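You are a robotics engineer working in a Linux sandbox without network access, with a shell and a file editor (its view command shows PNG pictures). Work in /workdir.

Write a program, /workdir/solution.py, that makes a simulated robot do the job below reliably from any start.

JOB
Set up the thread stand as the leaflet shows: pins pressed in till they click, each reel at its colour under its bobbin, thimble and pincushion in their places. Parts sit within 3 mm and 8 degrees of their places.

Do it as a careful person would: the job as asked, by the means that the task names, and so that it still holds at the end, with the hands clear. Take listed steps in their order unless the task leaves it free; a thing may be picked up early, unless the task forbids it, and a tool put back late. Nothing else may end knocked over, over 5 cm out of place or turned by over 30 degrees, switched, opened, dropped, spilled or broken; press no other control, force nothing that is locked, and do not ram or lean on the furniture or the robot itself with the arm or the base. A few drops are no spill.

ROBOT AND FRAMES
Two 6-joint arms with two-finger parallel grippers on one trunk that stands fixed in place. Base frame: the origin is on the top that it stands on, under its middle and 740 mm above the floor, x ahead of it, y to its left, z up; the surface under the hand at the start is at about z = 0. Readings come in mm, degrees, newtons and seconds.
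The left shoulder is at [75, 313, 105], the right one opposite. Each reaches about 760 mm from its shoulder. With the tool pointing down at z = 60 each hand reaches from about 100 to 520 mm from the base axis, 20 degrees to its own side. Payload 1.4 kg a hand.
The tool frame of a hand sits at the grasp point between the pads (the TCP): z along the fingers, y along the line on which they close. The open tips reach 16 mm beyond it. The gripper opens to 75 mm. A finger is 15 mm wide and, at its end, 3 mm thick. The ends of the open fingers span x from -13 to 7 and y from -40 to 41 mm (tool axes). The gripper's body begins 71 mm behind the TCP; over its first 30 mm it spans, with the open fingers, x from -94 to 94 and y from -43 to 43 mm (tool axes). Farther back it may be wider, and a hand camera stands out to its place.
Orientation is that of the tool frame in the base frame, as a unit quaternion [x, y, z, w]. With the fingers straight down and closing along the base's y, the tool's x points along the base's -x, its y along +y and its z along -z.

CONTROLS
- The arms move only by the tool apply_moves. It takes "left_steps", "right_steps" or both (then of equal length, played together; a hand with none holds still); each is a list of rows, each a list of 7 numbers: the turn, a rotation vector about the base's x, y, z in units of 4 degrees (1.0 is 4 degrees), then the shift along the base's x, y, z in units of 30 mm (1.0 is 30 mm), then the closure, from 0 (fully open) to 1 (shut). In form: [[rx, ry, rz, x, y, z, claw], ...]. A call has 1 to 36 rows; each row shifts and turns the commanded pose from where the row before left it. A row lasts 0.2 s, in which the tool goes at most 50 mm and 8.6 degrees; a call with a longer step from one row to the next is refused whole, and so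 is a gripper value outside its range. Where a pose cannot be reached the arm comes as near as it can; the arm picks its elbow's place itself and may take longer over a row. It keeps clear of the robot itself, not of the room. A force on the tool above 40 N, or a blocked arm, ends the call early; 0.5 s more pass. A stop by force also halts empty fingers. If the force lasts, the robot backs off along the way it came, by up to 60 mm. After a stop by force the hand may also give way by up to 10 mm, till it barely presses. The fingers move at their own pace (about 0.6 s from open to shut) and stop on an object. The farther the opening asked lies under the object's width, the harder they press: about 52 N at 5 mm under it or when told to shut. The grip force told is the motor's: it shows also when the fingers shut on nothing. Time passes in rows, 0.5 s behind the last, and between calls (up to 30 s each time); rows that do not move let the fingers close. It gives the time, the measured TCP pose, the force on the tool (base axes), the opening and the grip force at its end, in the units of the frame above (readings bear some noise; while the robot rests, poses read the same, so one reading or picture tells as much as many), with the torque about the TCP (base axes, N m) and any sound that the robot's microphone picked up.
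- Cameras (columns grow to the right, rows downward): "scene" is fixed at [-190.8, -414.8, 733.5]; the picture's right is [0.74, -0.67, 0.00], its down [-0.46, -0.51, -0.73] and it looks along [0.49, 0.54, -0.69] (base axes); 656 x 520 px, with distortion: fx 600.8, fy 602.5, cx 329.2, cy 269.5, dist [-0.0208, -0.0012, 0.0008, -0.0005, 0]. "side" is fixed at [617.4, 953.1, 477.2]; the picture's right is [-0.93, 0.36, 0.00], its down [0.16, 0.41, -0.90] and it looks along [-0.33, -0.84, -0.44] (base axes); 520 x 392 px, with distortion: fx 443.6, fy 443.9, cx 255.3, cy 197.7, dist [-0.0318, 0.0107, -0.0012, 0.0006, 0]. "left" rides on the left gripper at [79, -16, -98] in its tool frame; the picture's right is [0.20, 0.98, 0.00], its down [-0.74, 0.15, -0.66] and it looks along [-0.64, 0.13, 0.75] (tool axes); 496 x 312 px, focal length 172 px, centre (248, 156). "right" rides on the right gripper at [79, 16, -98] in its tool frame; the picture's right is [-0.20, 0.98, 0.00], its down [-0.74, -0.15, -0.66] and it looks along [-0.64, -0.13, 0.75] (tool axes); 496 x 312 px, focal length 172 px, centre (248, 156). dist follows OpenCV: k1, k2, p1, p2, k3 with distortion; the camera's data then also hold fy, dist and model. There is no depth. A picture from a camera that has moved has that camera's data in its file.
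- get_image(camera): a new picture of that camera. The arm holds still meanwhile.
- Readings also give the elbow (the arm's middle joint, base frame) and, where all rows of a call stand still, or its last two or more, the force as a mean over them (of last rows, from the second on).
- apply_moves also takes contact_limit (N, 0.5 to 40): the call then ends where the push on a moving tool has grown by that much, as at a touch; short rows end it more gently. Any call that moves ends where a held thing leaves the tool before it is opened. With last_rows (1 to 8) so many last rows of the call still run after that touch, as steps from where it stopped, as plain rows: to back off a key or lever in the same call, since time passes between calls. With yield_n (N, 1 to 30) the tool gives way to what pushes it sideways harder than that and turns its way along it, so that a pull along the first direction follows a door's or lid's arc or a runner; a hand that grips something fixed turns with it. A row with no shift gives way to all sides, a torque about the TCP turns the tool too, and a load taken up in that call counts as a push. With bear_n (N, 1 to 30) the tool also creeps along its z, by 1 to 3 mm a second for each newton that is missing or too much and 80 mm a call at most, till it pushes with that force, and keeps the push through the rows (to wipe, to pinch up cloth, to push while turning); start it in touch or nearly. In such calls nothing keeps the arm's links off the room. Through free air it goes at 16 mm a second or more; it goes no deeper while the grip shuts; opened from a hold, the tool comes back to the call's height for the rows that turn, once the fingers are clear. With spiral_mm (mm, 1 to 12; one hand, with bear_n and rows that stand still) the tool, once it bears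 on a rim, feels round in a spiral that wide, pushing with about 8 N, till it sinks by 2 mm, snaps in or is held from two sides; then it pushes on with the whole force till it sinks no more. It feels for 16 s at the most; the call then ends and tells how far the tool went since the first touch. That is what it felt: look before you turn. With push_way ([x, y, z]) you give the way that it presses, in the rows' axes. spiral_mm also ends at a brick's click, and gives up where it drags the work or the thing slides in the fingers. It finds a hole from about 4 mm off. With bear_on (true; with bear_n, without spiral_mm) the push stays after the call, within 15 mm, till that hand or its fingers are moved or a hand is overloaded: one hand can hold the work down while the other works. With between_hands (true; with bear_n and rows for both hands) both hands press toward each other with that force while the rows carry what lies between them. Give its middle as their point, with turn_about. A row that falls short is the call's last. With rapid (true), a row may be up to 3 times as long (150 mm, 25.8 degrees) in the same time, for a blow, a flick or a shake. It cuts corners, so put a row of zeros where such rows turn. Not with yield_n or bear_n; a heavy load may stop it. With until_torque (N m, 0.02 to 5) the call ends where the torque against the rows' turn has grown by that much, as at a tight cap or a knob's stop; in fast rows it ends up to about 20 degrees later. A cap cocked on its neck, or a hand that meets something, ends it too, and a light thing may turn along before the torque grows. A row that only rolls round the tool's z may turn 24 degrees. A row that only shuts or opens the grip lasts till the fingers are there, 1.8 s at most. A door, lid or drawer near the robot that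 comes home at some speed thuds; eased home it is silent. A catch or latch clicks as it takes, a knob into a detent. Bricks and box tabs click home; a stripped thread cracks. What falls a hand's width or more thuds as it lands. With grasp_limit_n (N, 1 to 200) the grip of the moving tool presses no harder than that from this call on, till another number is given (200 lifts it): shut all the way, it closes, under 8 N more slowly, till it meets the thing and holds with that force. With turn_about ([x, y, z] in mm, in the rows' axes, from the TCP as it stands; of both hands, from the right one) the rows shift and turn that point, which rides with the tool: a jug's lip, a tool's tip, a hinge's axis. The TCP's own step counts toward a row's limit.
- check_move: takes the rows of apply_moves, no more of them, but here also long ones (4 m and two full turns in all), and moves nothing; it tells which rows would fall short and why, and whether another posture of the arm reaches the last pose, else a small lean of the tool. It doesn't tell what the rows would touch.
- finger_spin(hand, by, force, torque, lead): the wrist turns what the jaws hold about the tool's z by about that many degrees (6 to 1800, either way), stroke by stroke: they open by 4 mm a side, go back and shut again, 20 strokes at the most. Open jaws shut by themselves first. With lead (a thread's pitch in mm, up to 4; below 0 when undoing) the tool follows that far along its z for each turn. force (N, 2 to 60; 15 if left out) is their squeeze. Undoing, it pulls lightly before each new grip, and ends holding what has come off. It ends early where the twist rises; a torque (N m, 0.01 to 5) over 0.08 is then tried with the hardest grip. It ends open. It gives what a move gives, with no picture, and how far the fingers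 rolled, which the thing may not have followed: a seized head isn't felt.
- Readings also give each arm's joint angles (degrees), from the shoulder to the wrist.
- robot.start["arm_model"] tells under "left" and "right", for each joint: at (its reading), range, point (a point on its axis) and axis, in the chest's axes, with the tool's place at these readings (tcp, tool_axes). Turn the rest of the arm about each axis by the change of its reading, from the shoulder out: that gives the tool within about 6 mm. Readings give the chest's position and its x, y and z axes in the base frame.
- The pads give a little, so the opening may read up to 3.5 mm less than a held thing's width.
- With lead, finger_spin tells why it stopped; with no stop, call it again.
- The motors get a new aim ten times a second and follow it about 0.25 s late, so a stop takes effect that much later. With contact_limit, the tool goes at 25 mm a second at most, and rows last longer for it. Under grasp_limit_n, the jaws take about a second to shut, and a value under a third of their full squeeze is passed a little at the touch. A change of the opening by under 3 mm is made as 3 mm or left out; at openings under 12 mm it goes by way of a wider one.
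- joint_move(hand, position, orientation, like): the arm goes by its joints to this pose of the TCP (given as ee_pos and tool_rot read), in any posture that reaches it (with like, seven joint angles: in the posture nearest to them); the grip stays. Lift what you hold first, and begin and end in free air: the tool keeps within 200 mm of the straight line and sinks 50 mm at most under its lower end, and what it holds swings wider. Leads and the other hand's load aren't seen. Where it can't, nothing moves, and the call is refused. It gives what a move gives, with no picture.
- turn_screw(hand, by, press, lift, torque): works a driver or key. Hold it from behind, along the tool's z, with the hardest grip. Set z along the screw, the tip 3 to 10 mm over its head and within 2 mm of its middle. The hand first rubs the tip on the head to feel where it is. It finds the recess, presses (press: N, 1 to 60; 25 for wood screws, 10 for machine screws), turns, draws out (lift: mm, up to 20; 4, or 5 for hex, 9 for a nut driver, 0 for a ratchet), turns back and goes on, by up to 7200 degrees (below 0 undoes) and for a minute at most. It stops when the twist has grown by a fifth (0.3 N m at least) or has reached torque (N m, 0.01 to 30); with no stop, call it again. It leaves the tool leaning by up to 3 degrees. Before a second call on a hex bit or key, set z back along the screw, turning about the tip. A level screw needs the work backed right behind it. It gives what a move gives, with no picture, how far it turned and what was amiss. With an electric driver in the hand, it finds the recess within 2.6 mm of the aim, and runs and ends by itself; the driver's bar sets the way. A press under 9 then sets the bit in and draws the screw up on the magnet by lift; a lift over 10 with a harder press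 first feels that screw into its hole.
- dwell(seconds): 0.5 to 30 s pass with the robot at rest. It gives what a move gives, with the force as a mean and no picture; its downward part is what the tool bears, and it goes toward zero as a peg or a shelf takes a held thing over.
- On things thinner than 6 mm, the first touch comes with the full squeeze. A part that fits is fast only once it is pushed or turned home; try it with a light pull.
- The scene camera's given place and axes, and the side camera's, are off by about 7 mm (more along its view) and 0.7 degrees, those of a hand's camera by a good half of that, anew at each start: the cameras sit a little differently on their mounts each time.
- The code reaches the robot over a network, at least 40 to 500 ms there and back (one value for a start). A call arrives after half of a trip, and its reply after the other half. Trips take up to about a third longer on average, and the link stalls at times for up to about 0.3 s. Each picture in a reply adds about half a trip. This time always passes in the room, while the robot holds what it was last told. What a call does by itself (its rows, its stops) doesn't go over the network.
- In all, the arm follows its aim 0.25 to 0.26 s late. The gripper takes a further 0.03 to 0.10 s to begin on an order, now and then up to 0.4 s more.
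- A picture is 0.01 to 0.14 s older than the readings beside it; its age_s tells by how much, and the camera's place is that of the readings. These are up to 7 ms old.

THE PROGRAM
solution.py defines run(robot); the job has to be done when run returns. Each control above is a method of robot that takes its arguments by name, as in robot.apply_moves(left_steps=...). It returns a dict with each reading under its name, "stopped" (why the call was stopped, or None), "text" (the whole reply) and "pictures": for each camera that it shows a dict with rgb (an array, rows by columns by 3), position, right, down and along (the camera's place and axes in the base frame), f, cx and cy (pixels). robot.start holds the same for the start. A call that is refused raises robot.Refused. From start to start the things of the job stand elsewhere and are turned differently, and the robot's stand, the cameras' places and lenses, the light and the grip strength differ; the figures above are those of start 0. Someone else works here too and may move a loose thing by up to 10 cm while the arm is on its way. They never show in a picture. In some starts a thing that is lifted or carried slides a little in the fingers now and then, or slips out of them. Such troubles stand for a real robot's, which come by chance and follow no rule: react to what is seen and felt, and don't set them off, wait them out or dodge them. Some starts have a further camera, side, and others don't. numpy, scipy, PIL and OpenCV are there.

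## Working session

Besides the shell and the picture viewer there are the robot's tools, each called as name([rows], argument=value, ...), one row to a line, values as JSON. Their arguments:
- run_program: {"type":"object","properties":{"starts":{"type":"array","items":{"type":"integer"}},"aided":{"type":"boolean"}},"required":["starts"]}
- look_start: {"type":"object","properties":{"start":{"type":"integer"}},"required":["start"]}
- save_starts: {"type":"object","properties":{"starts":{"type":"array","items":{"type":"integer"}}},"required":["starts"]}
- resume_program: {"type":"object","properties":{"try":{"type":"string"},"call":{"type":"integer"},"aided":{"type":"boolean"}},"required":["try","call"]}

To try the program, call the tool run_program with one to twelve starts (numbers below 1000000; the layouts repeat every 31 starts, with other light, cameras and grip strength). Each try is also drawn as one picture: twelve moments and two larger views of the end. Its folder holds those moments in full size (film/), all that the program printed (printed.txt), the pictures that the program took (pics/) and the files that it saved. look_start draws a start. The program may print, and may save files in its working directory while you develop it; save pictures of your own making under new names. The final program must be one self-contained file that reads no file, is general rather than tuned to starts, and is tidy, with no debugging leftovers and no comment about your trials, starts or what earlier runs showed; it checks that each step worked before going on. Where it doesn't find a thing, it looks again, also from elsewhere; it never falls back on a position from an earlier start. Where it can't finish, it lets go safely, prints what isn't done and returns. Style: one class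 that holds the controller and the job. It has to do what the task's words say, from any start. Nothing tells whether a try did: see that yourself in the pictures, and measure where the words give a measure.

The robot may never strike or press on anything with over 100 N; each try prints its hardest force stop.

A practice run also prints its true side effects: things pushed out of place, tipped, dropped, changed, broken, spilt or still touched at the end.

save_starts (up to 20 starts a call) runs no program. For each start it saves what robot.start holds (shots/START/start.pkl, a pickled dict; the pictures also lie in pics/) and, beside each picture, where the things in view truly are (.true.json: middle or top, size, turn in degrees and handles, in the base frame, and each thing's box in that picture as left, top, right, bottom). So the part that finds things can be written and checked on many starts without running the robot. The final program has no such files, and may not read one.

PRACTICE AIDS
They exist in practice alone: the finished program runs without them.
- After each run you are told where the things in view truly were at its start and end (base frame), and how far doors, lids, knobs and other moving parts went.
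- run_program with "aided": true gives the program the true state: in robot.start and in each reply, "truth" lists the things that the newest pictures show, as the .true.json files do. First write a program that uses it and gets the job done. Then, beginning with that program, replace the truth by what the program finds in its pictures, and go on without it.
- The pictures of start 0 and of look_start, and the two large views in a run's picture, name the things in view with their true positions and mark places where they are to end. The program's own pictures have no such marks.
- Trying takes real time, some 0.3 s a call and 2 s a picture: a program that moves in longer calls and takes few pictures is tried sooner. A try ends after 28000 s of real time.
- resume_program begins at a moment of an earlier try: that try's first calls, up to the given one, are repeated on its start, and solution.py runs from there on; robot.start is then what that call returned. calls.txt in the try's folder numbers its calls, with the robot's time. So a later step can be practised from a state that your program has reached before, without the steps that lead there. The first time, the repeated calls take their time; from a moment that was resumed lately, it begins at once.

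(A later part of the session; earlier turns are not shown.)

```bash
cd /workdir && cat src/0_head.py src/6_work.py
```

```text
"""Sets up the thread stand: pins, reels, bobbins, pincushion and thimble.

One Kalman filter holds the errors of the arms and cameras and the places of all things. Every
picture corrects it, and every move is planned from it. Lengths are in mm, angles in radians.
"""
import contextlib
import itertools
import re
from types import SimpleNamespace as Record

import cv2
import numpy as np
from scipy.sparse.csgraph import dijkstra
from scipy.spatial.transform import Rotation

DEG = np.pi / 180
UP = np.array([0.0, 0.0, 1.0])

# The arms. Joint angles are counted so that the same chain serves both of them.
SIDES = {"left": 1, "right": -1}
LINKS = np.array([[20, 0, 105], [0, 0, 264], [245, 0, 60], [0, 0, -74], [0, 0, 0], [-44, 0, -166.25]])
AXES = (2, 1, 1, 1, 0, 2)
MASSES = np.array([1.2, 1.0, 0.4, 0.4, 0.7])
LIMITS = np.radians([[-148, -88, -88, -178, -88, -118], [148, 118, 85, -2, 88, 118]])
PLAY = np.radians([0.32, 0.62, 0.46, 0.38, 0.38, 0.45])
JERK = np.radians([0.05, 0.1, 0.13, 0.18, 0.18, 0.18])
STIFFNESS = np.array([80, 80, 80, 10, 10, 10.0])
FOLDED, RAISED = np.radians([[0, -33, 20, -10, 0, 0], [0, -4, -4, -12, 0, 0]])
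DOWN = np.diag([-1.0, 1.0, -1.0])
FULL_GAP = 75.0

# An arm's share of the filter: joint offsets, sag, backlash, camera mount, what these leave over, the shift of its
# base, and errors that grow with the joints' angles. Whatever the offsets are, the TCP is about where it reads when
# the arm is at home.
OFFSET, SAG, LASH, MOUNT, WOBBLE = slice(0, 6), slice(6, 10), 10, slice(11, 17), slice(17, 23)
BASE, GAIN = slice(23, 26), slice(26, 30)
ARM_MEAN = np.r_[np.zeros(6), np.radians([0.0, 0.1, 0.5, 1.5, -0.15]), np.zeros(12), 2, 0, 3, np.zeros(4)]
ARM_SPREAD = np.r_[np.radians([0.7, 0.9, 1.1, 2.7, 2.2, 2.5, 0.25, 0.3, 0.8, 1.5, 0.08]), 3.5, 2.5, 3.7,
                   np.radians([0.4] * 3 + [0.08, 0.11, 0.11, 0.16, 0.16, 0.16]), 3, 3, 4,
                   np.radians([0.2, 0.35, 0.35, 0.35])]
HOME = np.radians([0, 26, -16, -9, 0, 0])

# Colour classes after white balance: range of hue and least saturation.
TABLE_COLOUR = np.array([200.0, 192.0, 168.0])
HUES = {"red": (-11, 18, 0.18), "yellow": (39.5, 64, 0.36), "green": (66, 175, 0.13), "blue": (185, 238, 0.16),
        "purple": (240, 305, 0.13), "pink": (-58, -5, 0.13), "wood": (20, 41, 0.38)}
COLOURS = ("red", "yellow", "green", "blue", "purple", "pink")

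# Round things: convex parts from bottom to top, each a colour class and its (radius, height) rings. Some parts show
# only when a thing is not in its usual position, and some look different when it has toppled.
SHAPES = {
    "reel": [("own", [(13.9, 3.2), (13.9, 39.7)]), ("white", [(15, 39.7), (15, 42)]), (None, [(4.2, 42)])],
    "bobbin": [("own", [(10.15, 0.1), (10.15, 11.9)]), ("own", [(10.4, 11.9)]), (None, [(3.8, 11.9)])],
    "pincushion": [("wood", [(20.7, 0), (20.7, 19.4)]), ("red", [(19.4, 19.4), (20.5, 24.9), (14.6, 33), (4, 36)]),
                   (None, [(3.6, 37.6)])],
    "thimble": [("dull", [(9.2, 0.3), (8, 17.8)]), ("steel", [(8, 17.8), (5.9, 20.8), (0.5, 21.7)])],
    "pin": [("brass", [(5.5, 14.5), (5.5, 15.2)]), ("brass", [(2.5, 15.2), (2.5, 74.2), (1.4, 77.8)])],
    "dot": [("own", [(5.4, 0)])],
    "hole": [("shade", [(3.2, 0)])],
    "mast": [("odd", [(49.7, 4.5), (49.7, 43)])],
}
BARE = {"pin": [("brass", [(2.2, 0), (2.5, 1), (2.5, 14.5)])], "reel": [("white", [(15, 0), (15, 2.3)])],
        "thimble": [("dark", [(7.3, 0)])]}
TOPPLED = {"white": None, "dull": "glint", "steel": "glint"}
SIZES = {"reel": (15, 42), "bobbin": (10.5, 12), "pincushion": (21, 37), "thimble": (9.5, 22),
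         "pin": (3, 79), "dot": (5.4, 0), "hole": (3.2, 0), "mast": (49.7, 45)}

# How a thing is taken: its width between the pads, how far over its foot the fingers end when it stands,
# how far from its foot they take it when it lies, and how much higher they may end where room is short.
GRIPS = {"pin": (5, 46, 50, 14), "reel": (29, 19, 27, 11), "bobbin": (21, 2.5, 6, 4), "pincushion": (41, 14, 14, 1),
         "thimble": (18, 5, 10, 5)}
ALIKE = ("reel", "bobbin")
GRIP_SLACK = np.array([0.8, 0.6, 0.8, DEG, 1.5 * DEG, DEG])
YAWS, TILTS = np.arange(0, 360, 7.5) * DEG, np.arange(-50, 66, 5) * DEG

# Where a hand looks around: bearing and distance from its shoulder, turn and tilt of the tool.
LOOKOUTS = [(-70, 200, 0, 10), (-50, 230, -85, 8), (-35, 230, 0, 10), (-25, 330, 0, 25), (-15, 240, 85, 8),
            (5, 230, 0, 10), (5, 230, -85, 8), (15, 320, 0, 25), (45, 230, 0, 10), (60, 230, 85, 8), (85, 230, 0, 10)]

# The directions in which a wall may stand.
BEARINGS = np.array([[np.cos(angle), np.sin(angle), 0] for angle in np.arange(-105, 106, 15) * DEG])

# Places in the frames of the stand and of the pins' holder.
HOLES = np.array([[x, y, z] for y, z in ((-33, 24), (41, 48)) for x in (-105, -40, 25)], float)
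DOTS = HOLES + [0, -27, 0.5]
RECESS, PEG = np.array([97.0, 37.0, 38.0]), np.array([97.0, -37.0, 24.0])
SOCKETS = np.array([[x, y, 8] for y in (-25, 25) for x in (-50, 0, 50)], float)

# How a thing goes on: its foot's height over the surface when seated, how far over that it enters,
# and how far off the middle it still finds its way.
FITS = {"pin": (-14, 14, 1.3), "reel": (1.5, 63.5, 2.2), "bobbin": (43.5, 21.5, 1.9), "pincushion": (0, 10, 1.4),
        "thimble": (0, 14, 2.2)}
STEEPEST = {"pin": 51 * DEG, "bobbin": 33 * DEG}
PIN_SLOPE = -0.05
LEAFLET_LEAN = 28 * DEG
MAST_LEAN = -0.33
DETOUR, DRAG_COST = 25.0, 7.0


def require(condition, trouble):
    """Breaks off the step in hand unless a check holds."""
    if not condition:
        raise RuntimeError(trouble)


def turn(axis, angle):
    """Rotation matrices about one coordinate axis."""
    angle = np.asarray(angle, float)
    i, j = (axis + 1) % 3, (axis + 2) % 3
    matrix = np.zeros(angle.shape + (3, 3))
    matrix[..., axis, axis] = 1
    matrix[..., i, i] = matrix[..., j, j] = np.cos(angle)
    matrix[..., j, i], matrix[..., i, j] = np.sin(angle), -np.sin(angle)
    return matrix


def spin(vector):
    return Rotation.from_rotvec(vector).as_matrix()


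def spin_of(matrix):
    return Rotation.from_matrix(matrix).as_rotvec()


def length(vectors):
    return np.linalg.norm(vectors, axis=-1)


def unit(vectors):
    return vectors / np.maximum(length(vectors), 1e-9)[..., None]


def standing(axis):
    return bool(axis[2] > 0.97)


def inclined(heading, rise):
    """An axis in the upright plane through another, with a given upward part."""
    return unit(heading * [1, 1, 0]) * np.sqrt(1 - rise ** 2) + rise * UP


def uprighting(axis):
    """The shortest turns that set axes upright."""
    lean = np.cross(axis, UP)
    return spin(unit(lean) * np.arctan2(length(lean), axis[..., 2])[..., None])


def across(axis):
    """Two unit vectors at right angles to an axis and to each other."""
    first = unit(np.cross(axis, np.eye(3)[np.argmin(np.abs(axis))]))
    return np.stack([first, np.cross(axis, first)])


def grid(*ranges):
    return np.stack(np.meshgrid(*ranges, indexing="ij"), -1).reshape(-1, len(ranges)).astype(float)


def span(low, high, step):
    return np.linspace(low, high, int(np.ceil(abs(high - low) / step)) + 1)


def attitude(yaw, tilt, lean=0.0):
    """Tool axes with the camera looking toward yaw, and the fingers tilted that way and leaning to its left."""
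    return turn(2, yaw) @ turn(0, lean) @ turn(1, -np.asarray(tilt)) @ DOWN


def backing(tools, run):
    """The ways in which tools back off to the side that they lean to, by some run for each mm that they rise."""
    return UP - run * unit(np.round(tools[..., 2] * [1, 1, 0], 3))


def shoulder(hand):
    return np.array([60.0, 300.0 * SIDES[hand], 0.0])


def other_than(hand):
    return next(name for name in SIDES if name != hand)


def chain(joints, base=0.0):
    """The places of the joints and of the TCP, the joints' axes, and the tool's axes."""
    places, axes, frame = [base + np.zeros(joints.shape[:-1] + (3,))], [], np.eye(3)
    for j, axis in enumerate(AXES):
        frame = frame @ turn(axis, joints[..., j])
        axes.append(frame[..., axis])
        places.append(places[-1] + frame @ LINKS[j])
    return np.stack(places, -2), np.stack(axes, -2), frame @ DOWN


def forward(joints, base=0.0):
    places, _, tool = chain(joints, base)
    return places[..., 6, :], tool


def steps_between(postures):
    """The turns and shifts of the tool from each posture to the next."""
    places, tools = forward(np.array(postures))
    return spin_of(tools[1:] @ np.swapaxes(tools[:-1], 1, 2)), np.diff(places, axis=0)


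def inverse(place, tool):
    """The joint angles for poses of the TCP, counted from the arm's base; NaN where the arm is too short."""
    frame = tool @ DOWN
    wrist = place - frame @ LINKS[5]
    swing = np.arctan2(wrist[..., 1], wrist[..., 0])
    rest = turn(2, -swing) @ frame
    pitch = np.arctan2(rest[..., 0, 2], rest[..., 2, 2])
    out = length(wrist[..., :2]) - LINKS[3, 2] * np.sin(pitch) - LINKS[0, 0]
    up = wrist[..., 2] - LINKS[3, 2] * np.cos(pitch) - LINKS[0, 2]
    reach, upper, fore = np.hypot(out, up), length(LINKS[1]), length(LINKS[2])
    with np.errstate(invalid="ignore"):
        lift = np.arctan2(out, up) - np.arccos((reach ** 2 + upper ** 2 - fore ** 2) / (2 * reach * upper))
        elbow = np.arccos((reach ** 2 - upper ** 2 - fore ** 2) / (2 * upper * fore))
    elbow = elbow - np.arctan2(LINKS[2, 0], LINKS[2, 2])
    return np.stack([swing, lift, elbow, pitch - lift - elbow, np.arcsin(np.clip(-rest[..., 1, 2], -1, 1)),
                     np.arctan2(rest[..., 1, 0], rest[..., 1, 1])], -1)


def gravity(joints):
    """The torques, in N m, of the arm's own weight on its second to fifth joint."""
    places, axes, tool = chain(joints)
    centres = np.stack([places[..., 1:3, :].mean(-2), places[..., 2:4, :].mean(-2), places[..., 3, :],
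                        places[..., 4, :], places[..., 5, :] + tool @ [10, 0, 70]], -2)
    levers = np.stack([MASSES[j:] @ (centres[..., j:, :] - places[..., j + 1, None, :]) for j in range(4)], -2)
    return (np.cross(levers, -0.00981 * UP) * axes[..., 1:5, :]).sum(-1)


def camera_mount(hand):
    """The nominal place and axes of a hand's camera in its tool frame."""
    side = SIDES[hand]
    along, right = unit(np.array([-0.6428, 0.1328 * side, 0.7545])), np.array([0.2029 * side, 0.9792, 0])
    down = unit(np.cross(along, right))
    return np.array([78.5, -16.2 * side, -97.7]), np.stack([np.cross(down, along), down, along], 1)


def finger(gap, side):
    """Points on the faces of one finger, in the tool frame."""
    points = []
    for z in span(16, -62, 6):
        rear = np.interp(-z, [-16, 28, 45], [-13, -58, -95])
        inner, outer = 0.06 * max(-z, 0), np.interp(-z, [-16, 10, 50], [3, 7.5, 24.5])
        points += [grid(span(rear, 7, 7), [inner, outer], [z]), grid([rear, 7], span(inner, outer, 6)[1:-1], [z])]
    return (np.concatenate(points) + [0, gap / 2, 0]) * [1, side, 1]


def prism(x, y, top, radius=0.0, half=(0.0, 0.0), yaw=0.0, bottom=0.0, slope=0.0):
    """An upright solid on a rounded rectangle. Its top may slope along its own x."""
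    return [x, y, yaw, half[0], half[1], radius, bottom, top, slope]


def body_solids(bases):
    """The robot's mast and the arms' bases."""
    solids = [prism(0, 0, 45, 50), prism(0, 0, 62, 45, bottom=45), prism(0, 0, 100, 34, bottom=62)]
    solids += [prism(MAST_LEAN * (z - 60), 0, z + 20, 23, bottom=z - 20) for z in range(120, 900, 40)]
    for x, y, _ in bases:
        solids += [prism(x, y, 5, half=(38, 100)), prism(x, y, 140, 41)]
    return np.array(solids)


def skirts(bases):
    """The room that the arms' bases take up beyond what is seen of them."""
    return np.array([prism(x, y, top, radius, half) for x, y, _ in bases
                     for top, radius, half in ((18, 0, (38, 100)), (38, 14, (25, 66)), (58, 27, (12, 33)))])


def prism_distance(points, solid, flat=False):
    """The signed distance of points from prisms, or with flat from their footprints."""
    x, y, yaw, half_x, half_y, radius, bottom, top, slope = np.transpose(solid)
    dx, dy = points[..., 0] - x, points[..., 1] - y
    along, aside = dx * np.cos(yaw) + dy * np.sin(yaw), dy * np.cos(yaw) - dx * np.sin(yaw)
    a, b = np.abs(along) - half_x, np.abs(aside) - half_y
    level = np.hypot(np.maximum(a, 0), np.maximum(b, 0)) + np.minimum(np.maximum(a, b), 0) - radius
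    if flat:
        return level
    over = np.maximum((points[..., 2] - top - slope * along) / np.hypot(1, slope), bottom - points[..., 2])
    return np.where((level > 0) & (over > 0) & (slope == 0), np.hypot(level, over), np.maximum(level, over))


def prism_corners(solid):
    x, y, yaw, half_x, half_y, radius, bottom, top, slope = solid
    angles = (np.arange(16) + 0.5) * np.pi / 8
    rim = np.c_[np.cos(angles), np.sin(angles)]
    rim = rim * radius + np.sign(rim) * [half_x, half_y]
    rim = np.linspace(rim, np.roll(rim, 1, 0), 5)[1:].reshape(-1, 2)
    corners = np.r_[np.c_[rim, np.full(len(rim), bottom)], np.c_[rim, top + slope * rim[:, 0]]]
    return corners @ turn(2, yaw).T + [x, y, 0]


def project(view, points):
    """The pixels of points; NaN for those far outside the field of view."""
    local = (points - view.place) @ view.axes
    with np.errstate(invalid="ignore"):
        flat = local[..., :2] / np.where(local[..., 2:] > 0.25 * length(local)[..., None], local[..., 2:], np.nan)
    return (flat * distortion(view, flat) + skew(view, flat)) * view.focal + view.centre


def distortion(view, flat):
    square = np.minimum((flat ** 2).sum(-1, keepdims=True), 1.0)
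    return 1 + view.lens[0] * square + view.lens[1] * square ** 2


def skew(view, flat):
    pull = view.lens[[3, 2]]
    return 2 * flat * (flat @ pull)[..., None] + pull * (flat ** 2).sum(-1, keepdims=True)


def ray(view, pixels):
    """The directions in which pixels look, scaled to unit depth."""
    seen = flat = (np.asarray(pixels, float) - view.centre) / view.focal
    for _ in range(3):
        flat = (seen - skew(view, flat)) / distortion(view, flat)
    return np.concatenate([flat, np.ones(flat.shape[:-1] + (1,))], -1) @ view.axes.T


def at_height(view, pixels, height):
    """Where the rays of pixels meet a level plane."""
    way = ray(view, pixels)
    return view.place + way * ((height - view.place[2]) / np.minimum(way[..., 2], -1e-3))[..., None]


def sample(image, pixels):
    """Bilinear samples of an image on a two-dimensional array of pixels; zero outside."""
    return cv2.remap(image, np.nan_to_num(pixels, nan=-9).astype(np.float32), None, cv2.INTER_LINEAR)


def paint(mask, pixels, value=1, margin=0):
    """Fills the convex hull of pixels."""
    pixels = pixels[np.isfinite(pixels[:, 0])]
    if len(pixels) > 2:
        hull = np.round(cv2.convexHull(pixels.astype(np.float32)) * 16).astype(np.int32)
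        cv2.fillConvexPoly(mask, hull, value, shift=4)
        if margin:
            cv2.polylines(mask, [hull], True, value, 2 * margin, shift=4)
    return mask


    # ---------------------------------------------------------------- the job

    def seat_at(self, choices, surface, base=None):
        """A place on the stand for one of some things. It may rest on what another seat holds."""
        kind = choices[0].kind
        height, entry, play = FITS[kind]
        return Record(choices=choices, base=base, thing=None, trouble="an earlier step is not done", frame=self.stand,
                      point=surface + height * UP, entry=entry, play=play, upright=True,
                      rise=max(entry + 16, SIZES[kind][1] + 9 - GRIPS[kind][1]))

    @staticmethod
    def filled(seat):
        return seat.thing is not None and seat.thing.done

    def attempt(self, step, *arguments):
        """Runs a step. If it breaks off, brings the hands into a safe state and gives the trouble."""
        try:
            return step(*arguments)
        except (RuntimeError, self.robot.Refused) as trouble:
            self.note("TROUBLE", str(trouble)[:200], self.reply["stopped"], self.heard)
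            self.loosen(self.stand, 2, 0.5 * DEG)
            for hand in SIDES:
                try:
                    self.recover(hand)
                except (RuntimeError, self.robot.Refused) as more:
                    self.note("MORE", str(more)[:200])
            return str(trouble)

    def recover(self, hand):
        """Takes stock of what a hand holds and raises it clear."""
        arm = self.arms[hand]
        self.get_in_step(hand)
        if arm.load and not self.has(hand, arm.load):
            self.lose(arm.load)
            arm.load = None
            self.take_readings(self.robot.dwell(seconds=3))
        if not arm.load and arm.opening == 0:
            self.set_gap(hand, arm.gap + 16)
        place, tool = self.tool_pose(hand)
        options = []
        for way in (backing(tool, run) for run in ((0,) if arm.load else (0, 0.6, 1.5))):
            places = place + span(0, 90, 10)[:, None] * unit(way)
            joints = self.posture(hand, places, tool)
            count = max(np.cumprod(self.leeway(hand, joints) > 0).sum(), 1)
            clear = np.minimum(self.clearance(hand, joints[:count], arm.gap, load=arm.load), 14).round()
            best = clear.argmax()
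            options.append((clear[best] + 3 * (clear[:best + 1].min() - clear[0]), places[best]))
        goal = max(options, key=lambda option: option[0])[1]
        if goal[2] > place[2]:
            self.glide(hand, goal, tool, touching=True)

    def find(self, thing):
        """Searches for a thing: first where it was, then all over the table, then for it lying anyhow."""
        if not thing.fallen:
            if not thing.frame.known or self.look_for([thing]):
                self.look_around(thing)
            if thing.frame.known and not thing.misses:
                return
        known, thing.searches = thing.frame.known or thing.fallen, thing.searches + 1
        self.lose(thing)
        if not (known and self.look_closely(thing)) and self.track_down(thing, self.look_around()):
            self.look_closely(thing)
        thing.searches *= not thing.frame.known

    def look_closely(self, thing):
        views = [*itertools.islice(self.views_of(self.middle_of(thing)), 3), *map(self.look, self.cameras)]
        return self.track_down(thing, views)

    def fetch(self, choices, seat):
        """Picks up one of some things, a fallen one or else the handiest, by a hold that suits the seat."""
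        if any(thing.frame is self.holder and thing.misses > 1 for thing in choices):
            self.find_again(self.holder)
        for thing in choices:
            if (not thing.frame.known or thing.misses > 1) and thing.searches < 4:
                self.find(thing)
        choices = sorted((thing for thing in choices if thing.frame.known), key=lambda thing: not thing.fallen)
        require(choices, "it is not to be seen")
        if choices[0].kind != "pin" and self.on_seat(choices[0], seat):
            self.suppose(seat)
            self.confirm([seat])
            return
        plans = []
        for thing in choices:
            plans += self.plans(thing, *self.pose_of(thing), seat)
            if any(plan.cost < 1 or thing.fallen and len(thing.tried) < 3 for plan in plans):
                break
        if not any(plan.cost < DRAG_COST for plan in plans):
            plans += self.drags(choices[0])
        plan = self.first_allowed(plans)
        if not plan:
            self.look_for(choices[:1])
            require(False, "no hand can take it")
        self.note("plan", plan.thing.name, plan.cost, plan.hand, plan.tool[:, 2], plan.way, plan.gap, *self.pose_of(plan.thing))
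        if self.descend(plan):
            (self.drag if plan.drags else self.take)(plan)

    def first_allowed(self, plans):
        """Approaches by the best plan that the robot allows, and gives it."""
        return next((plan for slack, count in ((5, 12), (1, 50)) for plan in self.varied(plans, count)
                     if self.approach(plan, slack)), None)

    def advance(self, seat):
        """Brings a thing to a seat, or a step nearer to it. A grip that has failed is made anew."""
        if not self.held():
            self.fetch([thing for thing in seat.choices if not thing.done], seat)
        for thing in self.held():
            tool = self.stance_at(thing, seat)
            if tool is None or thing.grip.tries > (thing.kind == "pin"):
                self.set_aside(thing, seat)
            else:
                self.put(thing, seat, tool)

    def held(self):
        return [arm.load for arm in self.arms.values() if arm.load]

    def fill(self, seat):
        """Works on a seat until it is filled or the tries are used up, and ends with empty hands."""
        for _ in range(6):
            if not self.filled(seat):
                seat.trouble = self.attempt(self.advance, seat) or "it did not get to its seat"
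        for _ in range(3):
            for thing in self.held():
                self.attempt(self.set_aside, thing, seat)
        for thing in self.held():
            self.attempt(self.set_down, thing)

    def work(self):
        """Does the job in the leaflet's order, and prints what could not be done."""
        pins = [self.seat_at(self.pins, hole) for hole in HOLES]
        reels = [self.seat_at([reel], *rest) for reel, *rest in zip(self.reels, HOLES, pins)]
        bobbins = [self.seat_at([bobbin], *rest) for bobbin, *rest in zip(self.bobbins, HOLES, reels)]
        others = [self.seat_at([self.thimble], PEG), self.seat_at([self.cushion], RECESS)]
        self.survey()
        for _ in range(2):
            for seat in pins * 2 + reels * 2 + bobbins * 2 + others * 2:
                if not self.held() and (seat.base is None or self.filled(seat.base)):
                    self.fill(seat)
            seated = [seat for seat in bobbins + others if self.filled(seat)]
            for seat in seated:
                self.suppose(seat)
            if not self.attempt(self.confirm, seated) and all(map(self.filled, seated)):
                break
        for hand in SIDES:
            self.attempt(self.park, hand)
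        for seat in pins + reels + bobbins + others:
            if not self.filled(seat):
                print(f"Not done: {seat.choices[0].name if len(seat.choices) == 1 else 'a pin'}: {seat.trouble}")

    def note(self, *words):
        pass


def run(robot):
    ThreadStandJob(robot).work()
```

```bash
cd /workdir && cat src/5_job.py
```

```text
    # ---------------------------------------------------------------- finding everything

    def park(self, hand, work=(0, 0)):
        """Rests an arm clear of a place of work. The other arm goes first if it is in the way."""
        goal, other = self.parking(hand, work), other_than(hand)
        if np.abs(self.true_joints(hand) - goal).max() > 6 * DEG:
            path = self.clearance(hand, goal[None], FULL_GAP)[0] > 4 and self.path_to(hand, goal)
            if path:
                self.drive(hand, path)
            else:
                self.note("other first", other)
                self.travel(other, self.parking(other))
                self.travel(hand, goal)

    def fixed_views(self):
        return [self.view_of(name, self.robot.get_image(camera=name)["pictures"][name]) for name in self.cameras]

    def survey(self):
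        """Finds the furniture with the fixed cameras, then looks around with both hands."""
        views = [self.view_of(name, self.robot.start["pictures"][name]) for name in self.cameras]
        for hand in SIDES:
            self.get_in_step(hand)
            self.look(hand)
            start = self.true_joints(hand)
            self.drive(hand, np.linspace(start, start - [0, 22 * DEG, 0, 0, 0, 0], 9)[1:])
            self.travel(hand, FOLDED)
        views += self.fixed_views()
        for hand, side in SIDES.items():
            self.travel(hand, FOLDED - [20 * side * DEG, 0, 0, 0, 0, 0])
        views += self.fixed_views()
        self.find_furniture(views, [self.stand, self.leaflet, self.holder])
        fixed, views = views, views + self.look_around()
        if sum(dot.sightings > 0 for dot in self.dots) < 4:
            self.find_furniture(views, [self.stand])
            views = fixed + self.look_around()
        self.find_furniture([view for view in views if view.name in self.cameras], [self.leaflet])
        self.find_furniture(views, [self.holder])
        for view in fixed:
            self.see(view)

    def look_around(self, sought=None):
        """Looks over the table with both hands and the fixed cameras, or until a sought thing is seen."""
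        views = []
        for hand in SIDES:
            self.park(hand)
        for hand in SIDES:
            views += [self.look(name) for name in self.cameras if sought]
            for lookout in LOOKOUTS:
                if any(sought in view.seen for view in views):
                    return views
                views += self.look_from(hand, *lookout)
            self.park(hand)
        return views + [self.look(name) for name in self.cameras]

    def look_for(self, things):
        """Looks from several sides where some things should be. Gives those that are not to be seen."""
        for view in self.views_of(self.middle_of(things[0])) if things else ():
            things = [thing for thing in things if thing not in view.seen]
            if not things:
                break
        return things

    def views_of(self, place):
        """Takes pictures of a place from several sides, one whenever it is asked for."""
        for hand in sorted(SIDES, key=lambda name: length(place - shoulder(name))):
            x, y, _ = (place - shoulder(hand)) * [1, SIDES[hand], 0]
            out = np.hypot(x, y)
            for yaw in (0, 70, -70) if out < 650 else ():
                yield from self.look_from(hand, np.arctan2(y, x) / DEG, np.clip(out - 20, 200, 380), yaw,
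                                          np.clip(out / 10 - 20, 8, 25))

    def look_from(self, hand, bearing, out, yaw, tilt):
        """Looks from high over the table, if the hand can get there."""
        arm, bearing, yaw = self.arms[hand], bearing * SIDES[hand] * DEG, yaw * SIDES[hand] * DEG
        self.park(other_than(hand))
        if not arm.load:
            arm.opening = FULL_GAP
        for height in (185, 170, 155):
            place = shoulder(hand) + [out * np.cos(bearing), out * np.sin(bearing), height]
            joints = self.posture(hand, place, attitude(bearing + yaw, tilt * DEG))
            if self.leeway(hand, joints) > 2 * DEG:
                if self.clearance(hand, joints[None], max(arm.gap, arm.opening), load=arm.load) > 18:
                    if not self.attempt(self.travel, hand, joints):
                        return [self.look(hand)]
                break
        return []

    def find_again(self, frame):
        """Finds the stand or the holder after it has been moved."""
        self.loosen(frame, 40, 10 * DEG)
        self.find_furniture(self.look_around(), [frame])
        for thing in self.things:
            if thing.frame is frame:
                thing.misses = 0
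        for name in self.cameras:
            self.look(name)

    # ---------------------------------------------------------------- taking

    def see_load(self, view, thing):
        """Measures how the held thing sits in the fingers, also after it has slid in them.

        A pin looks alike all along its length, so how far it has slid is left to the touch.
        """
        (place, tool), grip = view.tool, thing.grip
        foot, axis, slack = place + tool @ grip.foot, tool @ grip.axis, np.diag(grip.slack) @ np.kron(np.eye(2), tool.T)
        clear = self.clear_of(view, thing, foot, axis, *self.solids())
        best = self.fit(view, thing, foot, axis, clear, slack, place) or Record(support=0)
        if best.support < 0.6 and thing.kind != "pin":
            fits = [self.fit(view, thing, foot - slide * UP, axis, clear, 2 * slack, place) 
                    for slide in span(-6, max(18, thing.height - 12), 3)]
            slid = max(filter(None, fits), key=lambda fit: fit.support, default=best)
            if slid.support > max(best.support + 0.2, 0.55):
                self.note("slid", thing.foot, thing.axis, (slid.foot - place) @ tool, slid.axis @ tool, best.support, slid.support)
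                best, grip.foot, grip.axis = slid, (slid.foot - place) @ tool, slid.axis @ tool
        self.note("load", best.support and best.amounts, best.support)
        if best.support > 0.45:
            thing.foot, thing.axis = (best.foot - place) @ tool, best.axis @ tool

    def above(self, plan, rise):
        """The place of the TCP at some height on its way down to a thing."""
        return self.pose_of(plan.thing)[0] - plan.tool @ plan.hold + rise * plan.way

    def approach(self, plan, slack):
        """Brings the open hand over a thing, if the robot lets it go on from there with some slack to all sides."""
        hand, thing = plan.hand, plan.thing
        foot, axis = self.pose_of(thing)
        places = [self.above(plan, share * self.lift(thing, axis)) for share in (1, 0.7, 0.45, 0.2)]
        places += [self.above(plan, 0) + slack * np.r_[aside, -0.4] for aside in ((1, 0), (0, 1), (-1, 0), (0, -1))]
        postures = self.posture(hand, np.array(places), plan.tool)
        work = np.r_[foot[:2], self.floor_under(thing, foot, axis)]
        if not self.clearance(hand, postures[:4], plan.gap, work, None, [thing]).min() > 1:
            return False
        self.park(other_than(hand), foot)
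        if abs(self.arms[hand].opening - plan.gap) > 3:
            self.set_gap(hand, plan.gap)
        path = self.path_to(hand, postures[0], postures[1:])
        if path:
            thing.tried.append((hand, plan.tool, foot))
            self.drive(hand, path)
        return bool(path)

    def descend(self, plan):
        """Lowers the hand to the thing under it. Tells if it did, which it does not if the plan no longer fits."""
        thing, hand, tool = plan.thing, plan.hand, plan.tool
        planned, sightings = self.pose_of(thing), thing.sightings
        self.look(hand, thing)
        foot, axis = self.pose_of(thing)
        if not thing.misses and (length(foot - planned[0]) > 6 or length(axis - planned[1]) > 8 * DEG):
            thing.tried.pop()
            return False
        require(thing.misses < 2, "it is not where it was seen")
        high = min(self.lift(thing, axis) - 6, thing.height + 6 - GRIPS[thing.kind][1] * axis[2])
        for rise in (high, 0 if plan.gap else 6):
            for _ in range(3):
                with contextlib.suppress(RuntimeError):
                    self.glide(hand, self.above(plan, rise), tool)
                    self.trim(hand, plan.hold, self.above(plan, rise), tool, 1.2)
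                require(not self.bumped, f"the {hand} arm has met something")
                self.look(hand, thing if rise == high else None)
                off = length(self.above(plan, rise) - self.tool_pose(hand)[0])
                self.note("take", rise, thing.misses, self.above(plan, rise) - self.tool_pose(hand)[0])
                faint = thing.sightings > sightings and thing.kind in ("pin", "thimble")
                require(rise < high or not thing.misses or faint, "it is not where it was seen")
                require(length(self.pose_of(thing)[0] - foot) < 6, "it has been moved")
                if off < (3.5 if rise else 1.6):
                    break
            require(off < 6, "the fingers do not get to it")
        return True

    def drag(self, plan):
        """Takes a light hold of the thing at the fingers and slides it to where it has more room."""
        thing, hand, foot = plan.thing, plan.hand, self.pose_of(plan.thing)[0]
        place = self.above(plan, 0)
        if plan.gap:
            self.set_gap(hand, 0, 4)
            self.note("soft", self.arms[hand].gap, self.tool_pose(hand)[0] - place)
        else:
            for place in place - span(0, 6, 1.5)[:, None] * UP:
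                self.glide(hand, place, plan.tool, 2, True)
                if self.tool_pose(hand)[0][2] > place[2] + 2:
                    break
        steps = turn(2, YAWS)[:, None, :, 0] * span(0, 55, 5)[:, None]
        joints = np.nan_to_num(self.posture(hand, place + steps, plan.tool))
        room = prism_distance((foot + steps)[..., None, :], self.solids([thing])[1], flat=True).min(-1)
        clear = np.array([self.clearance(hand, path, plan.gap, foot, None, [thing]) for path in joints])
        score = np.minimum(room, 50).mean(1) + 2 * np.minimum(clear, 8).mean(1)
        best = np.argmax(np.where(self.leeway(hand, joints).min(1) > 0, score, -np.inf))
        self.note("drag", steps[best, -1], room[best].round(), clear[best].round())
        self.leave_loose(thing, foot + steps[best, -1] / 2, UP, 15)
        self.drive(hand, joints[best], True)
        self.note("pulled", self.tool_pose(hand)[0] + plan.tool @ plan.hold - foot, self.reply[f"{hand}_ft_force"])
        self.set_gap(hand, plan.gap)
        self.glide(hand, self.tool_pose(hand)[0] + 35 * backing(plan.tool, 0.45), plan.tool, touching=True)
        self.look(hand, thing)
        self.note("dragged", foot, self.pose_of(thing)[0], thing.misses)

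    def take(self, plan):
        """Picks up the thing between the fingers."""
        thing, hand, arm = plan.thing, plan.hand, self.arms[plan.hand]
        if thing.kind == "pin" and not standing(thing.axis):
            self.glide(hand, self.above(plan, 0) - 4 * UP, plan.tool, 2, True)
        self.set_gap(hand, 0)
        self.note("shut", arm.gap)
        if not 0.75 * GRIPS[thing.kind][0] - 1.2 < arm.gap < GRIPS[thing.kind][0] + 1.5:
            thing.fallen, thing.misses = True, 2
            require(False, "the fingers missed it")
        (foot, axis), (place, tool) = self.pose_of(thing), self.tool_pose(hand)
        thing.hand, thing.done, thing.misses, arm.load = hand, False, 0, thing
        thing.foot, thing.axis = self.foot_first(thing, (foot - place) @ tool * [1, 0, 1], unit(axis @ tool * [1, 0, 1]))
        thing.grip = Record(foot=thing.foot, axis=thing.axis, up=tool[2], tries=0,
                            slack=GRIP_SLACK * (1 if standing(axis) else 2))
        self.glide(hand, place + self.lift(thing, axis) * plan.way, tool, 4)
        self.look(hand)
        thing.tried.pop()

    # ---------------------------------------------------------------- placing

    def offset(self, thing, seat):
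        """Where a thing's foot is, counted from its seat."""
        return self.pose_of(thing)[0] - self.in_frame(seat.frame, seat.point)

    def stance_at(self, thing, seat):
        """The best tool axes with which the held thing goes onto a seat, or None."""
        up = thing.axis if seat.upright else thing.grip.up
        cost, tools = self.seatings(thing.hand, thing, thing.foot[None], up[None], seat)
        self.note("stance", cost.min(), tools[0, cost.argmin()][:, 0], tools[0, cost.argmin()][:, 2])
        return tools[0, cost.argmin()] if np.isfinite(cost).any() else None

    def carry(self, thing, seat, tool):
        """Takes the held thing to over a seat."""
        foot = self.in_frame(seat.frame, seat.point)
        thing.tried.append((thing.hand, tool, foot))
        self.park(other_than(thing.hand), foot)
        self.travel(thing.hand, self.posture(thing.hand, foot + seat.rise * UP - tool @ thing.foot, tool))

    def check_stand(self, hand):
        """Looks at the stand from close by. If it is not where it was, finds it anew and breaks off."""
        for doubt in (0, 15):
            self.loosen(self.stand, doubt, 0.5 * doubt * DEG)
            view = self.look(hand)
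            if sum(mark.frame is self.stand for mark in view.seen) > 1:
                return view
        self.recover(hand)
        self.find_again(self.stand)
        raise RuntimeError("the stand has been moved")

    def move_foot(self, thing, seat, offset, tool, touching=False):
        """Brings the held thing's foot to an offset from its seat."""
        tool = uprighting(tool @ thing.axis) @ tool if seat.upright else tool
        place = self.in_frame(seat.frame, seat.point) + offset - tool @ thing.foot
        self.glide(thing.hand, place, tool, 2.5 if length(offset - self.offset(thing, seat)) < 20 else 5, touching)
        if not touching:
            self.trim(thing.hand, thing.foot, place, tool, 0.35 * seat.play + 0.2)
        return self.offset(thing, seat)

    def press_home(self, thing, seat):
        """Presses a pin harder and harder while it is in its hole. Tells whether it has clicked."""
        hand, start, self.heard = thing.hand, self.offset(thing, seat), ""
        for force, highest in ((10, 9.5), (16, 6), (22, 4), (28, 0)):
            self.drive(hand, [self.true_joints(hand)] * 6, True, force * np.array([0.4, 0.6, 0.8, 1, 1, 1]))
            reached = self.offset(thing, seat)
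            self.note("press", force, reached, self.reply[f"{hand}_ft_force"], self.heard)
            slid = reached[2] < -9 or length((reached - start)[:2]) > 9
            if "snap" in self.heard or slid or reached[2] > highest:
                break
        self.drive(hand, [self.true_joints(hand)] * 4, True, force * np.array([0.5, 0.2, 0, 0]))
        if "snap" in self.heard:
            return True
        thing.grip.tries += slid
        require(not slid, "it has slid in the fingers")
        return False

    def enter(self, thing, seat, tool):
        """Dabs for the seat's opening, each time where it is likeliest to be, and pushes the thing home."""
        hand, spots = thing.hand, grid(span(-6, 6, 0.4), span(-6, 6, 0.4), [0])
        sight = unit(tool @ (thing.foot - camera_mount(hand)[0])) * [1, 1, 0]
        errors = length(spots - 0.45 * np.outer(spots @ sight, sight))
        chance = np.exp(-0.5 * (errors / 0.9) ** 2) + 0.03 * np.exp(-0.5 * (errors / 2.7) ** 2)

        def finds(places):
            return 0.92 / (1 + (length(places[..., None, :2] - spots[:, :2]) / seat.play) ** 6)

        for _ in range(10):
            aim = spots[np.argmax(finds(spots) @ chance)]
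            for _ in range(3):
                self.move_foot(thing, seat, aim + (seat.entry + 4) * UP, tool)
                view = self.check_stand(hand)
                off = self.offset(thing, seat)
                self.note("hover", aim, off, self.pose_of(thing)[1] / DEG, [t.name for t in view.seen if t.frame is seat.frame].__len__())
                require(thing.kind == "pin" or length((off - aim)[:2]) < 7, "something is in its way")
                if length((off - aim)[:2]) < 0.5 * seat.play + 0.3 or off[2] > seat.entry + 6:
                    break
            touch = self.move_foot(thing, seat, aim + (seat.entry - 6.5) * UP, tool, True)
            self.note("dab", touch, self.reply[f"{hand}_ft_force"])
            if touch[2] > seat.entry + 2.5:
                thing.grip.foot = thing.grip.foot - thing.grip.axis * (touch[2] - seat.entry)
                thing.foot = thing.foot - thing.axis * (touch[2] - seat.entry)
            elif thing.kind == "pin":
                if self.press_home(thing, seat):
                    return
            elif touch[2] < seat.entry - 3:
                middle = np.average(spots, 0, chance * finds(touch))
                down = self.move_foot(thing, seat, middle + (0.7 if thing.kind in ALIKE else -0.5) * UP, tool, True)
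                self.note("down", down, self.reply[f"{hand}_ft_force"])
                require(length(down[:2]) < 6, "it went down beside its seat")
                if down[2] < max(4, seat.entry - 9):
                    return
            chance *= 1 - finds(touch) * (touch[2] <= seat.entry + 2.5)
            self.move_foot(thing, seat, self.offset(thing, seat) * [1, 1, 0] + (seat.entry + 5) * UP, tool, True)
        require(False, "it does not go in")

    def centre(self, thing, seat):
        """Shifts a held thing that is on its pin to the middle of its seat. The pin gives way in its hole."""
        for _ in range(3):
            self.look(thing.hand)
            off, (place, tool) = self.offset(thing, seat), self.tool_pose(thing.hand)
            self.note("centre", off)
            if not 1.2 < length(off[:2]) < 6:
                break
            self.trim(thing.hand, thing.foot, place - off + max(off[2], 0.7) * UP, tool, 0.7)

    def put(self, thing, seat, tool):
        """Seats the held thing on the stand and lets go of it."""
        self.loosen(self.stand, 0.3, 0.1 * DEG)
        self.carry(thing, seat, tool)
        self.check_stand(thing.hand)
        thing.grip.tries += 1
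        self.enter(thing, seat, tool)
        if thing.kind in ALIKE:
            self.centre(thing, seat)
        self.note("seated", self.offset(thing, seat), self.tool_pose(thing.hand)[1][:, 0], self.state[self.stand.slot][2] / DEG)
        if thing.kind == "pin":
            self.leave_seated(thing, seat)
            self.let_go(thing, seat.rise)
        else:
            self.suppose(seat)
            self.let_go(thing, seat.rise)
            self.confirm([seat])

    @staticmethod
    def leave_seated(thing, seat):
        thing.frame, thing.foot, thing.axis, thing.tried, seat.thing = seat.frame, seat.point, UP, [], thing
        thing.done, thing.fallen = True, False

    def suppose(self, seat):
        """Notes that a thing should be on its seat, but has yet to be seen there."""
        self.leave_loose(seat.choices[0], self.in_frame(seat.frame, seat.point), UP, 5)

    def confirm(self, seats):
        """Counts loose things as seated if they are seen on their seats, and as lost if they are not to be seen."""
        things = [seat.choices[0] for seat in seats]
        missing = self.look_for([thing for thing in things if self.spread_of(thing.own, self.spread) > 3])
        for thing, seat in zip(things, seats):
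            self.note("confirm", thing.name, thing in missing, self.offset(thing, seat), self.spread_of(thing.own, self.spread))
            if thing in missing:
                self.lose(thing)
            elif self.on_seat(thing, seat):
                self.leave_seated(thing, seat)
            else:
                thing.fallen = True

    def on_seat(self, thing, seat):
        return standing(thing.axis) and length(self.offset(thing, seat)) < 6

    def lose(self, thing):
        """Notes that a thing has fallen from where it was."""
        self.leave_loose(thing, self.pose_of(thing)[0] * [1, 1, 0], UP, 40)
        thing.hand, thing.own.known, thing.tried, thing.fallen = None, False, [], True

    def spot_at(self, thing, spot, upright):
        """A place on the table for the held thing, as a seat."""
        height = 0 if upright else -self.floor_under(thing, np.zeros(3), uprighting(thing.grip.up) @ thing.axis)
        place, axes = self.frame_pose(self.stand)
        return Record(frame=self.stand, point=(spot * [1, 1, 0] + height * UP - place) @ axes, entry=0, rise=40,
                      upright=upright)

    def set_aside(self, thing, goal):
        """Sets the held thing down on a clear spot, upright if it can, from where it can go on to its goal."""
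        options, thing.detours = [], thing.detours + 1
        for upright in (True, False)[thing.kind == "pin":]:
            for spot in self.free_spots(thing.hand, self.in_frame(goal.frame, goal.point)):
                seat = self.spot_at(thing, spot, upright)
                tool = self.stance_at(thing, seat)
                if tool is not None:
                    onward = self.plans(thing, self.in_frame(seat.frame, seat.point), tool @ thing.axis, goal)
                    options.append((onward[0].cost if onward else np.inf, seat, tool))
                    if options[-1][0] < 12:
                        break
            if options:
                break
        require(options, "there is no room to set it down")
        _, seat, tool = min(options, key=lambda option: option[0])
        self.carry(thing, seat, tool)
        self.look(thing.hand)
        self.set_down(thing, seat, tool)

    def set_down(self, thing, seat=None, tool=None):
        """Lowers the held thing until it rests, on a seat or else right under the hand, and lets go of it."""
        if not seat:
            seat, tool = self.spot_at(thing, self.pose_of(thing)[0], False), self.tool_pose(thing.hand)[1]
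        for height in span(self.offset(thing, seat)[2] - 8, -3, 7):
            if self.move_foot(thing, seat, height * UP, tool, True)[2] > height + 4:
                break
        foot, axis = self.pose_of(thing)
        axis = UP if axis[2] > 0.9 else inclined(axis, PIN_SLOPE * (thing.kind == "pin"))
        self.leave_loose(thing, foot - self.floor_under(thing, foot, axis) * UP, axis, 3)
        thing.fallen |= thing.kind == "pin"
        self.let_go(thing, seat.rise)

    def leave_loose(self, thing, foot, axis, spread):
        """Notes that a thing rests somewhere by itself."""
        middle = foot + axis * thing.height / 2
        self.set_frame(thing.own, [middle[0], middle[1], 0], [spread, spread, DEG])
        thing.frame, thing.axis, thing.done, thing.misses = thing.own, axis, False, 0
        thing.foot = foot - middle * [1, 1, 0]

    def let_go(self, thing, rise):
        """Opens the fingers, raises them clear and looks at the thing."""
        hand, arm = thing.hand, self.arms[thing.hand]
        thing.hand, arm.load, thing.misses = None, None, 0
        self.set_gap(hand, arm.gap + 13)
        place, tool = self.tool_pose(hand)
        self.glide(hand, place + rise * UP, tool, 6)
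        view = self.look(hand, thing)
        self.note("placed", thing.name, thing in view.seen, thing.misses)
        return view
```

```bash
cd /workdir && cat src/dev.py tmp/x_drop.py tmp/n.py tmp/d1.py
```

```text
import pickle, time, traceback, os
np.set_printoptions(precision=2, suppress=True, linewidth=200)
class Spy:
    def __init__(s, robot): s.r, s.n, s.start, s.Refused, s.truth, s.log = robot, 0, robot.start, robot.Refused, None, []
    def __getattr__(s, name):
        def call(**k):
            s.n += 1
            t = time.time(); r = getattr(s.r, name)(**k); r['real'] = time.time() - t
            if name == 'get_image' and r.get('truth'): s.truth = r['truth']
            s.log.append((s.n, name, k, {a: b for a, b in r.items() if a != 'pictures'}))
            return r
        return call
class Dev(ThreadStandJob):
    def __init__(s, robot):
        s.out = open('notes.txt', 'w'); s.snaps = open('snaps.pkl', 'wb'); s.t0 = time.time()
        super().__init__(Spy(robot))
    def note(s, *w):
        f = lambda a: '%.2f' % a if isinstance(a, float) else '(' + ' '.join(map(f, a)) + ')' if isinstance(a, tuple) else str(a)
        print('#%d' % s.robot.n, *map(f, w), file=s.out, flush=True)
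    def dump(s): return {k: v for k, v in s.__dict__.items() if k not in ('robot', 'out', 'snaps', 'reply')}
    def view_of(s, name, picture):
        pickle.dump((s.robot.n, name, {k: v for k, v in picture.items() if k != 'rgb'}, s.dump(), s.robot.truth), s.snaps)
        return super().view_of(name, picture)
    def restore(s, path, call):
        with open(path, 'rb') as f:
            while True:
                n, _, _, d, _ = pickle.load(f)
                if n == call: break
        s.__dict__.update(d); s.robot.n = n; s.t0 = time.time()
    def go(s):
        try: s.main()
        except Exception: print(traceback.format_exc()[-900:])
        s.note('real', time.time() - s.t0, 'cpu', time.process_time(), 'MB', __import__('resource').getrusage(0).ru_maxrss // 1000)
        pickle.dump((s.robot.log, s.dump()), open('log.pkl', 'wb')); s.snaps.close()
    def main(s): s.work()
def run(robot): Dev(robot).go()

class Drop(Dev):
    """Test harness: lets go of things on the way to their seats, once each."""
    dropped=()
    def drive(s, hand, path, touching=False, push=0.0):
        arm=s.arms[hand];t=arm.load
        if t and getattr(s,'carrying',0) and t.name not in s.dropped and len(path)>5 and s.rng.random()<RATE[t.kind]:
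            s.dropped+=(t.name,);k=int(len(path)*s.rng.uniform(.35,1.05))
            super().drive(hand,path[:max(k,2)])
            s.note('DROP',t.name,*s.pose_of(t))
            s.set_gap(hand,arm.gap+2.5);s.set_gap(hand,0)
            require(False,'dropped')
        super().drive(hand,path,touching,push)
    def carry(s,thing,seat,tool):
        s.carrying=seat.entry
        try: super().carry(thing,seat,tool)
        finally: s.carrying=0
    def main(s):
        s.rng=np.random.default_rng(int(abs(s.robot.start['left_ee_pos'][0])*10));s.work()
RATE=dict(pin=.7,reel=.35,bobbin=.35,thimble=.6,pincushion=.6)
def run(robot): Drop(robot).go()
import sys,glob,re
for f in sorted(glob.glob('/workdir/runs/%s*/notes.txt'%sys.argv[1])):
    L=open(f).read().split('\n');out=[];nb=0;dabs=0
    for l in L:
        w=l.split()
        if len(w)<2: continue
        if w[1]=='barred': nb+=1
        if w[1]=='dab': dabs+=1
        if w[1] in('TROUBLE','MORE','unconfirmed','slid'): out.append(re.sub(r'\s+',' ',l.replace('TROUBLE ','').replace(' None','').replace(' snap',''))[:int(sys.argv[2]) if len(sys.argv)>2 else 60])
    print(f.split('/')[-2],'barred',nb,'dabs',dabs,' '.join(re.sub(r'\.\d+','',L[-2]).split()[1:]),*out,sep=' | ')
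import sys,glob,re
for f in sorted(glob.glob('/workdir/runs/%s*/notes.txt'%sys.argv[1])):
    print('==',f.split('/')[-2]);cur='';tr=None
    short={'it is not where it was seen':'NW','the fingers missed it':'MISS','no hand can take it':'NOHAND','it is not to be seen':'UNSEEN','it has been moved':'MOVED','there is no room to set it down':'NOROOM','it does not go in':'NOGO','dropped':''}
    for l in open(f):
        w=l.split()
        if len(w)<2: continue
        if w[1]=='DROP':
            if cur: print(cur[:int(sys.argv[2]) if len(sys.argv)>2 else 230])
            cur=f'{w[0]} {w[2]} {w[3]}:';name=w[2]+' '+w[3];done=False
        if not cur or done: continue
        if w[1]=='plan' and name==w[2]+' '+w[3]:
            a=[float(x) for x in re.findall(r'\[(.*?)\]',l)[-1].split()];p=[float(x) for x in re.findall(r'\[(.*?)\]',l)[-2].split()]
            cur+=f' {w[0]}P(z{p[2]:.0f},{a[2]:.1f})'
        if w[1]=='TROUBLE':
            t=l.split('TROUBLE ')[1];cur+=' '+next((v for k,v in short.items() if t.startswith(k)),t[:32].replace(' ','_'))
        if w[1]=='placed' and name==w[2]+' '+w[3]: cur+=' '+('SEAT' if last=='seated' else 'down');done=last=='seated'
        if w[1] in('seated','shut','TROUBLE'): last=w[1]
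    print(cur[:230])
```

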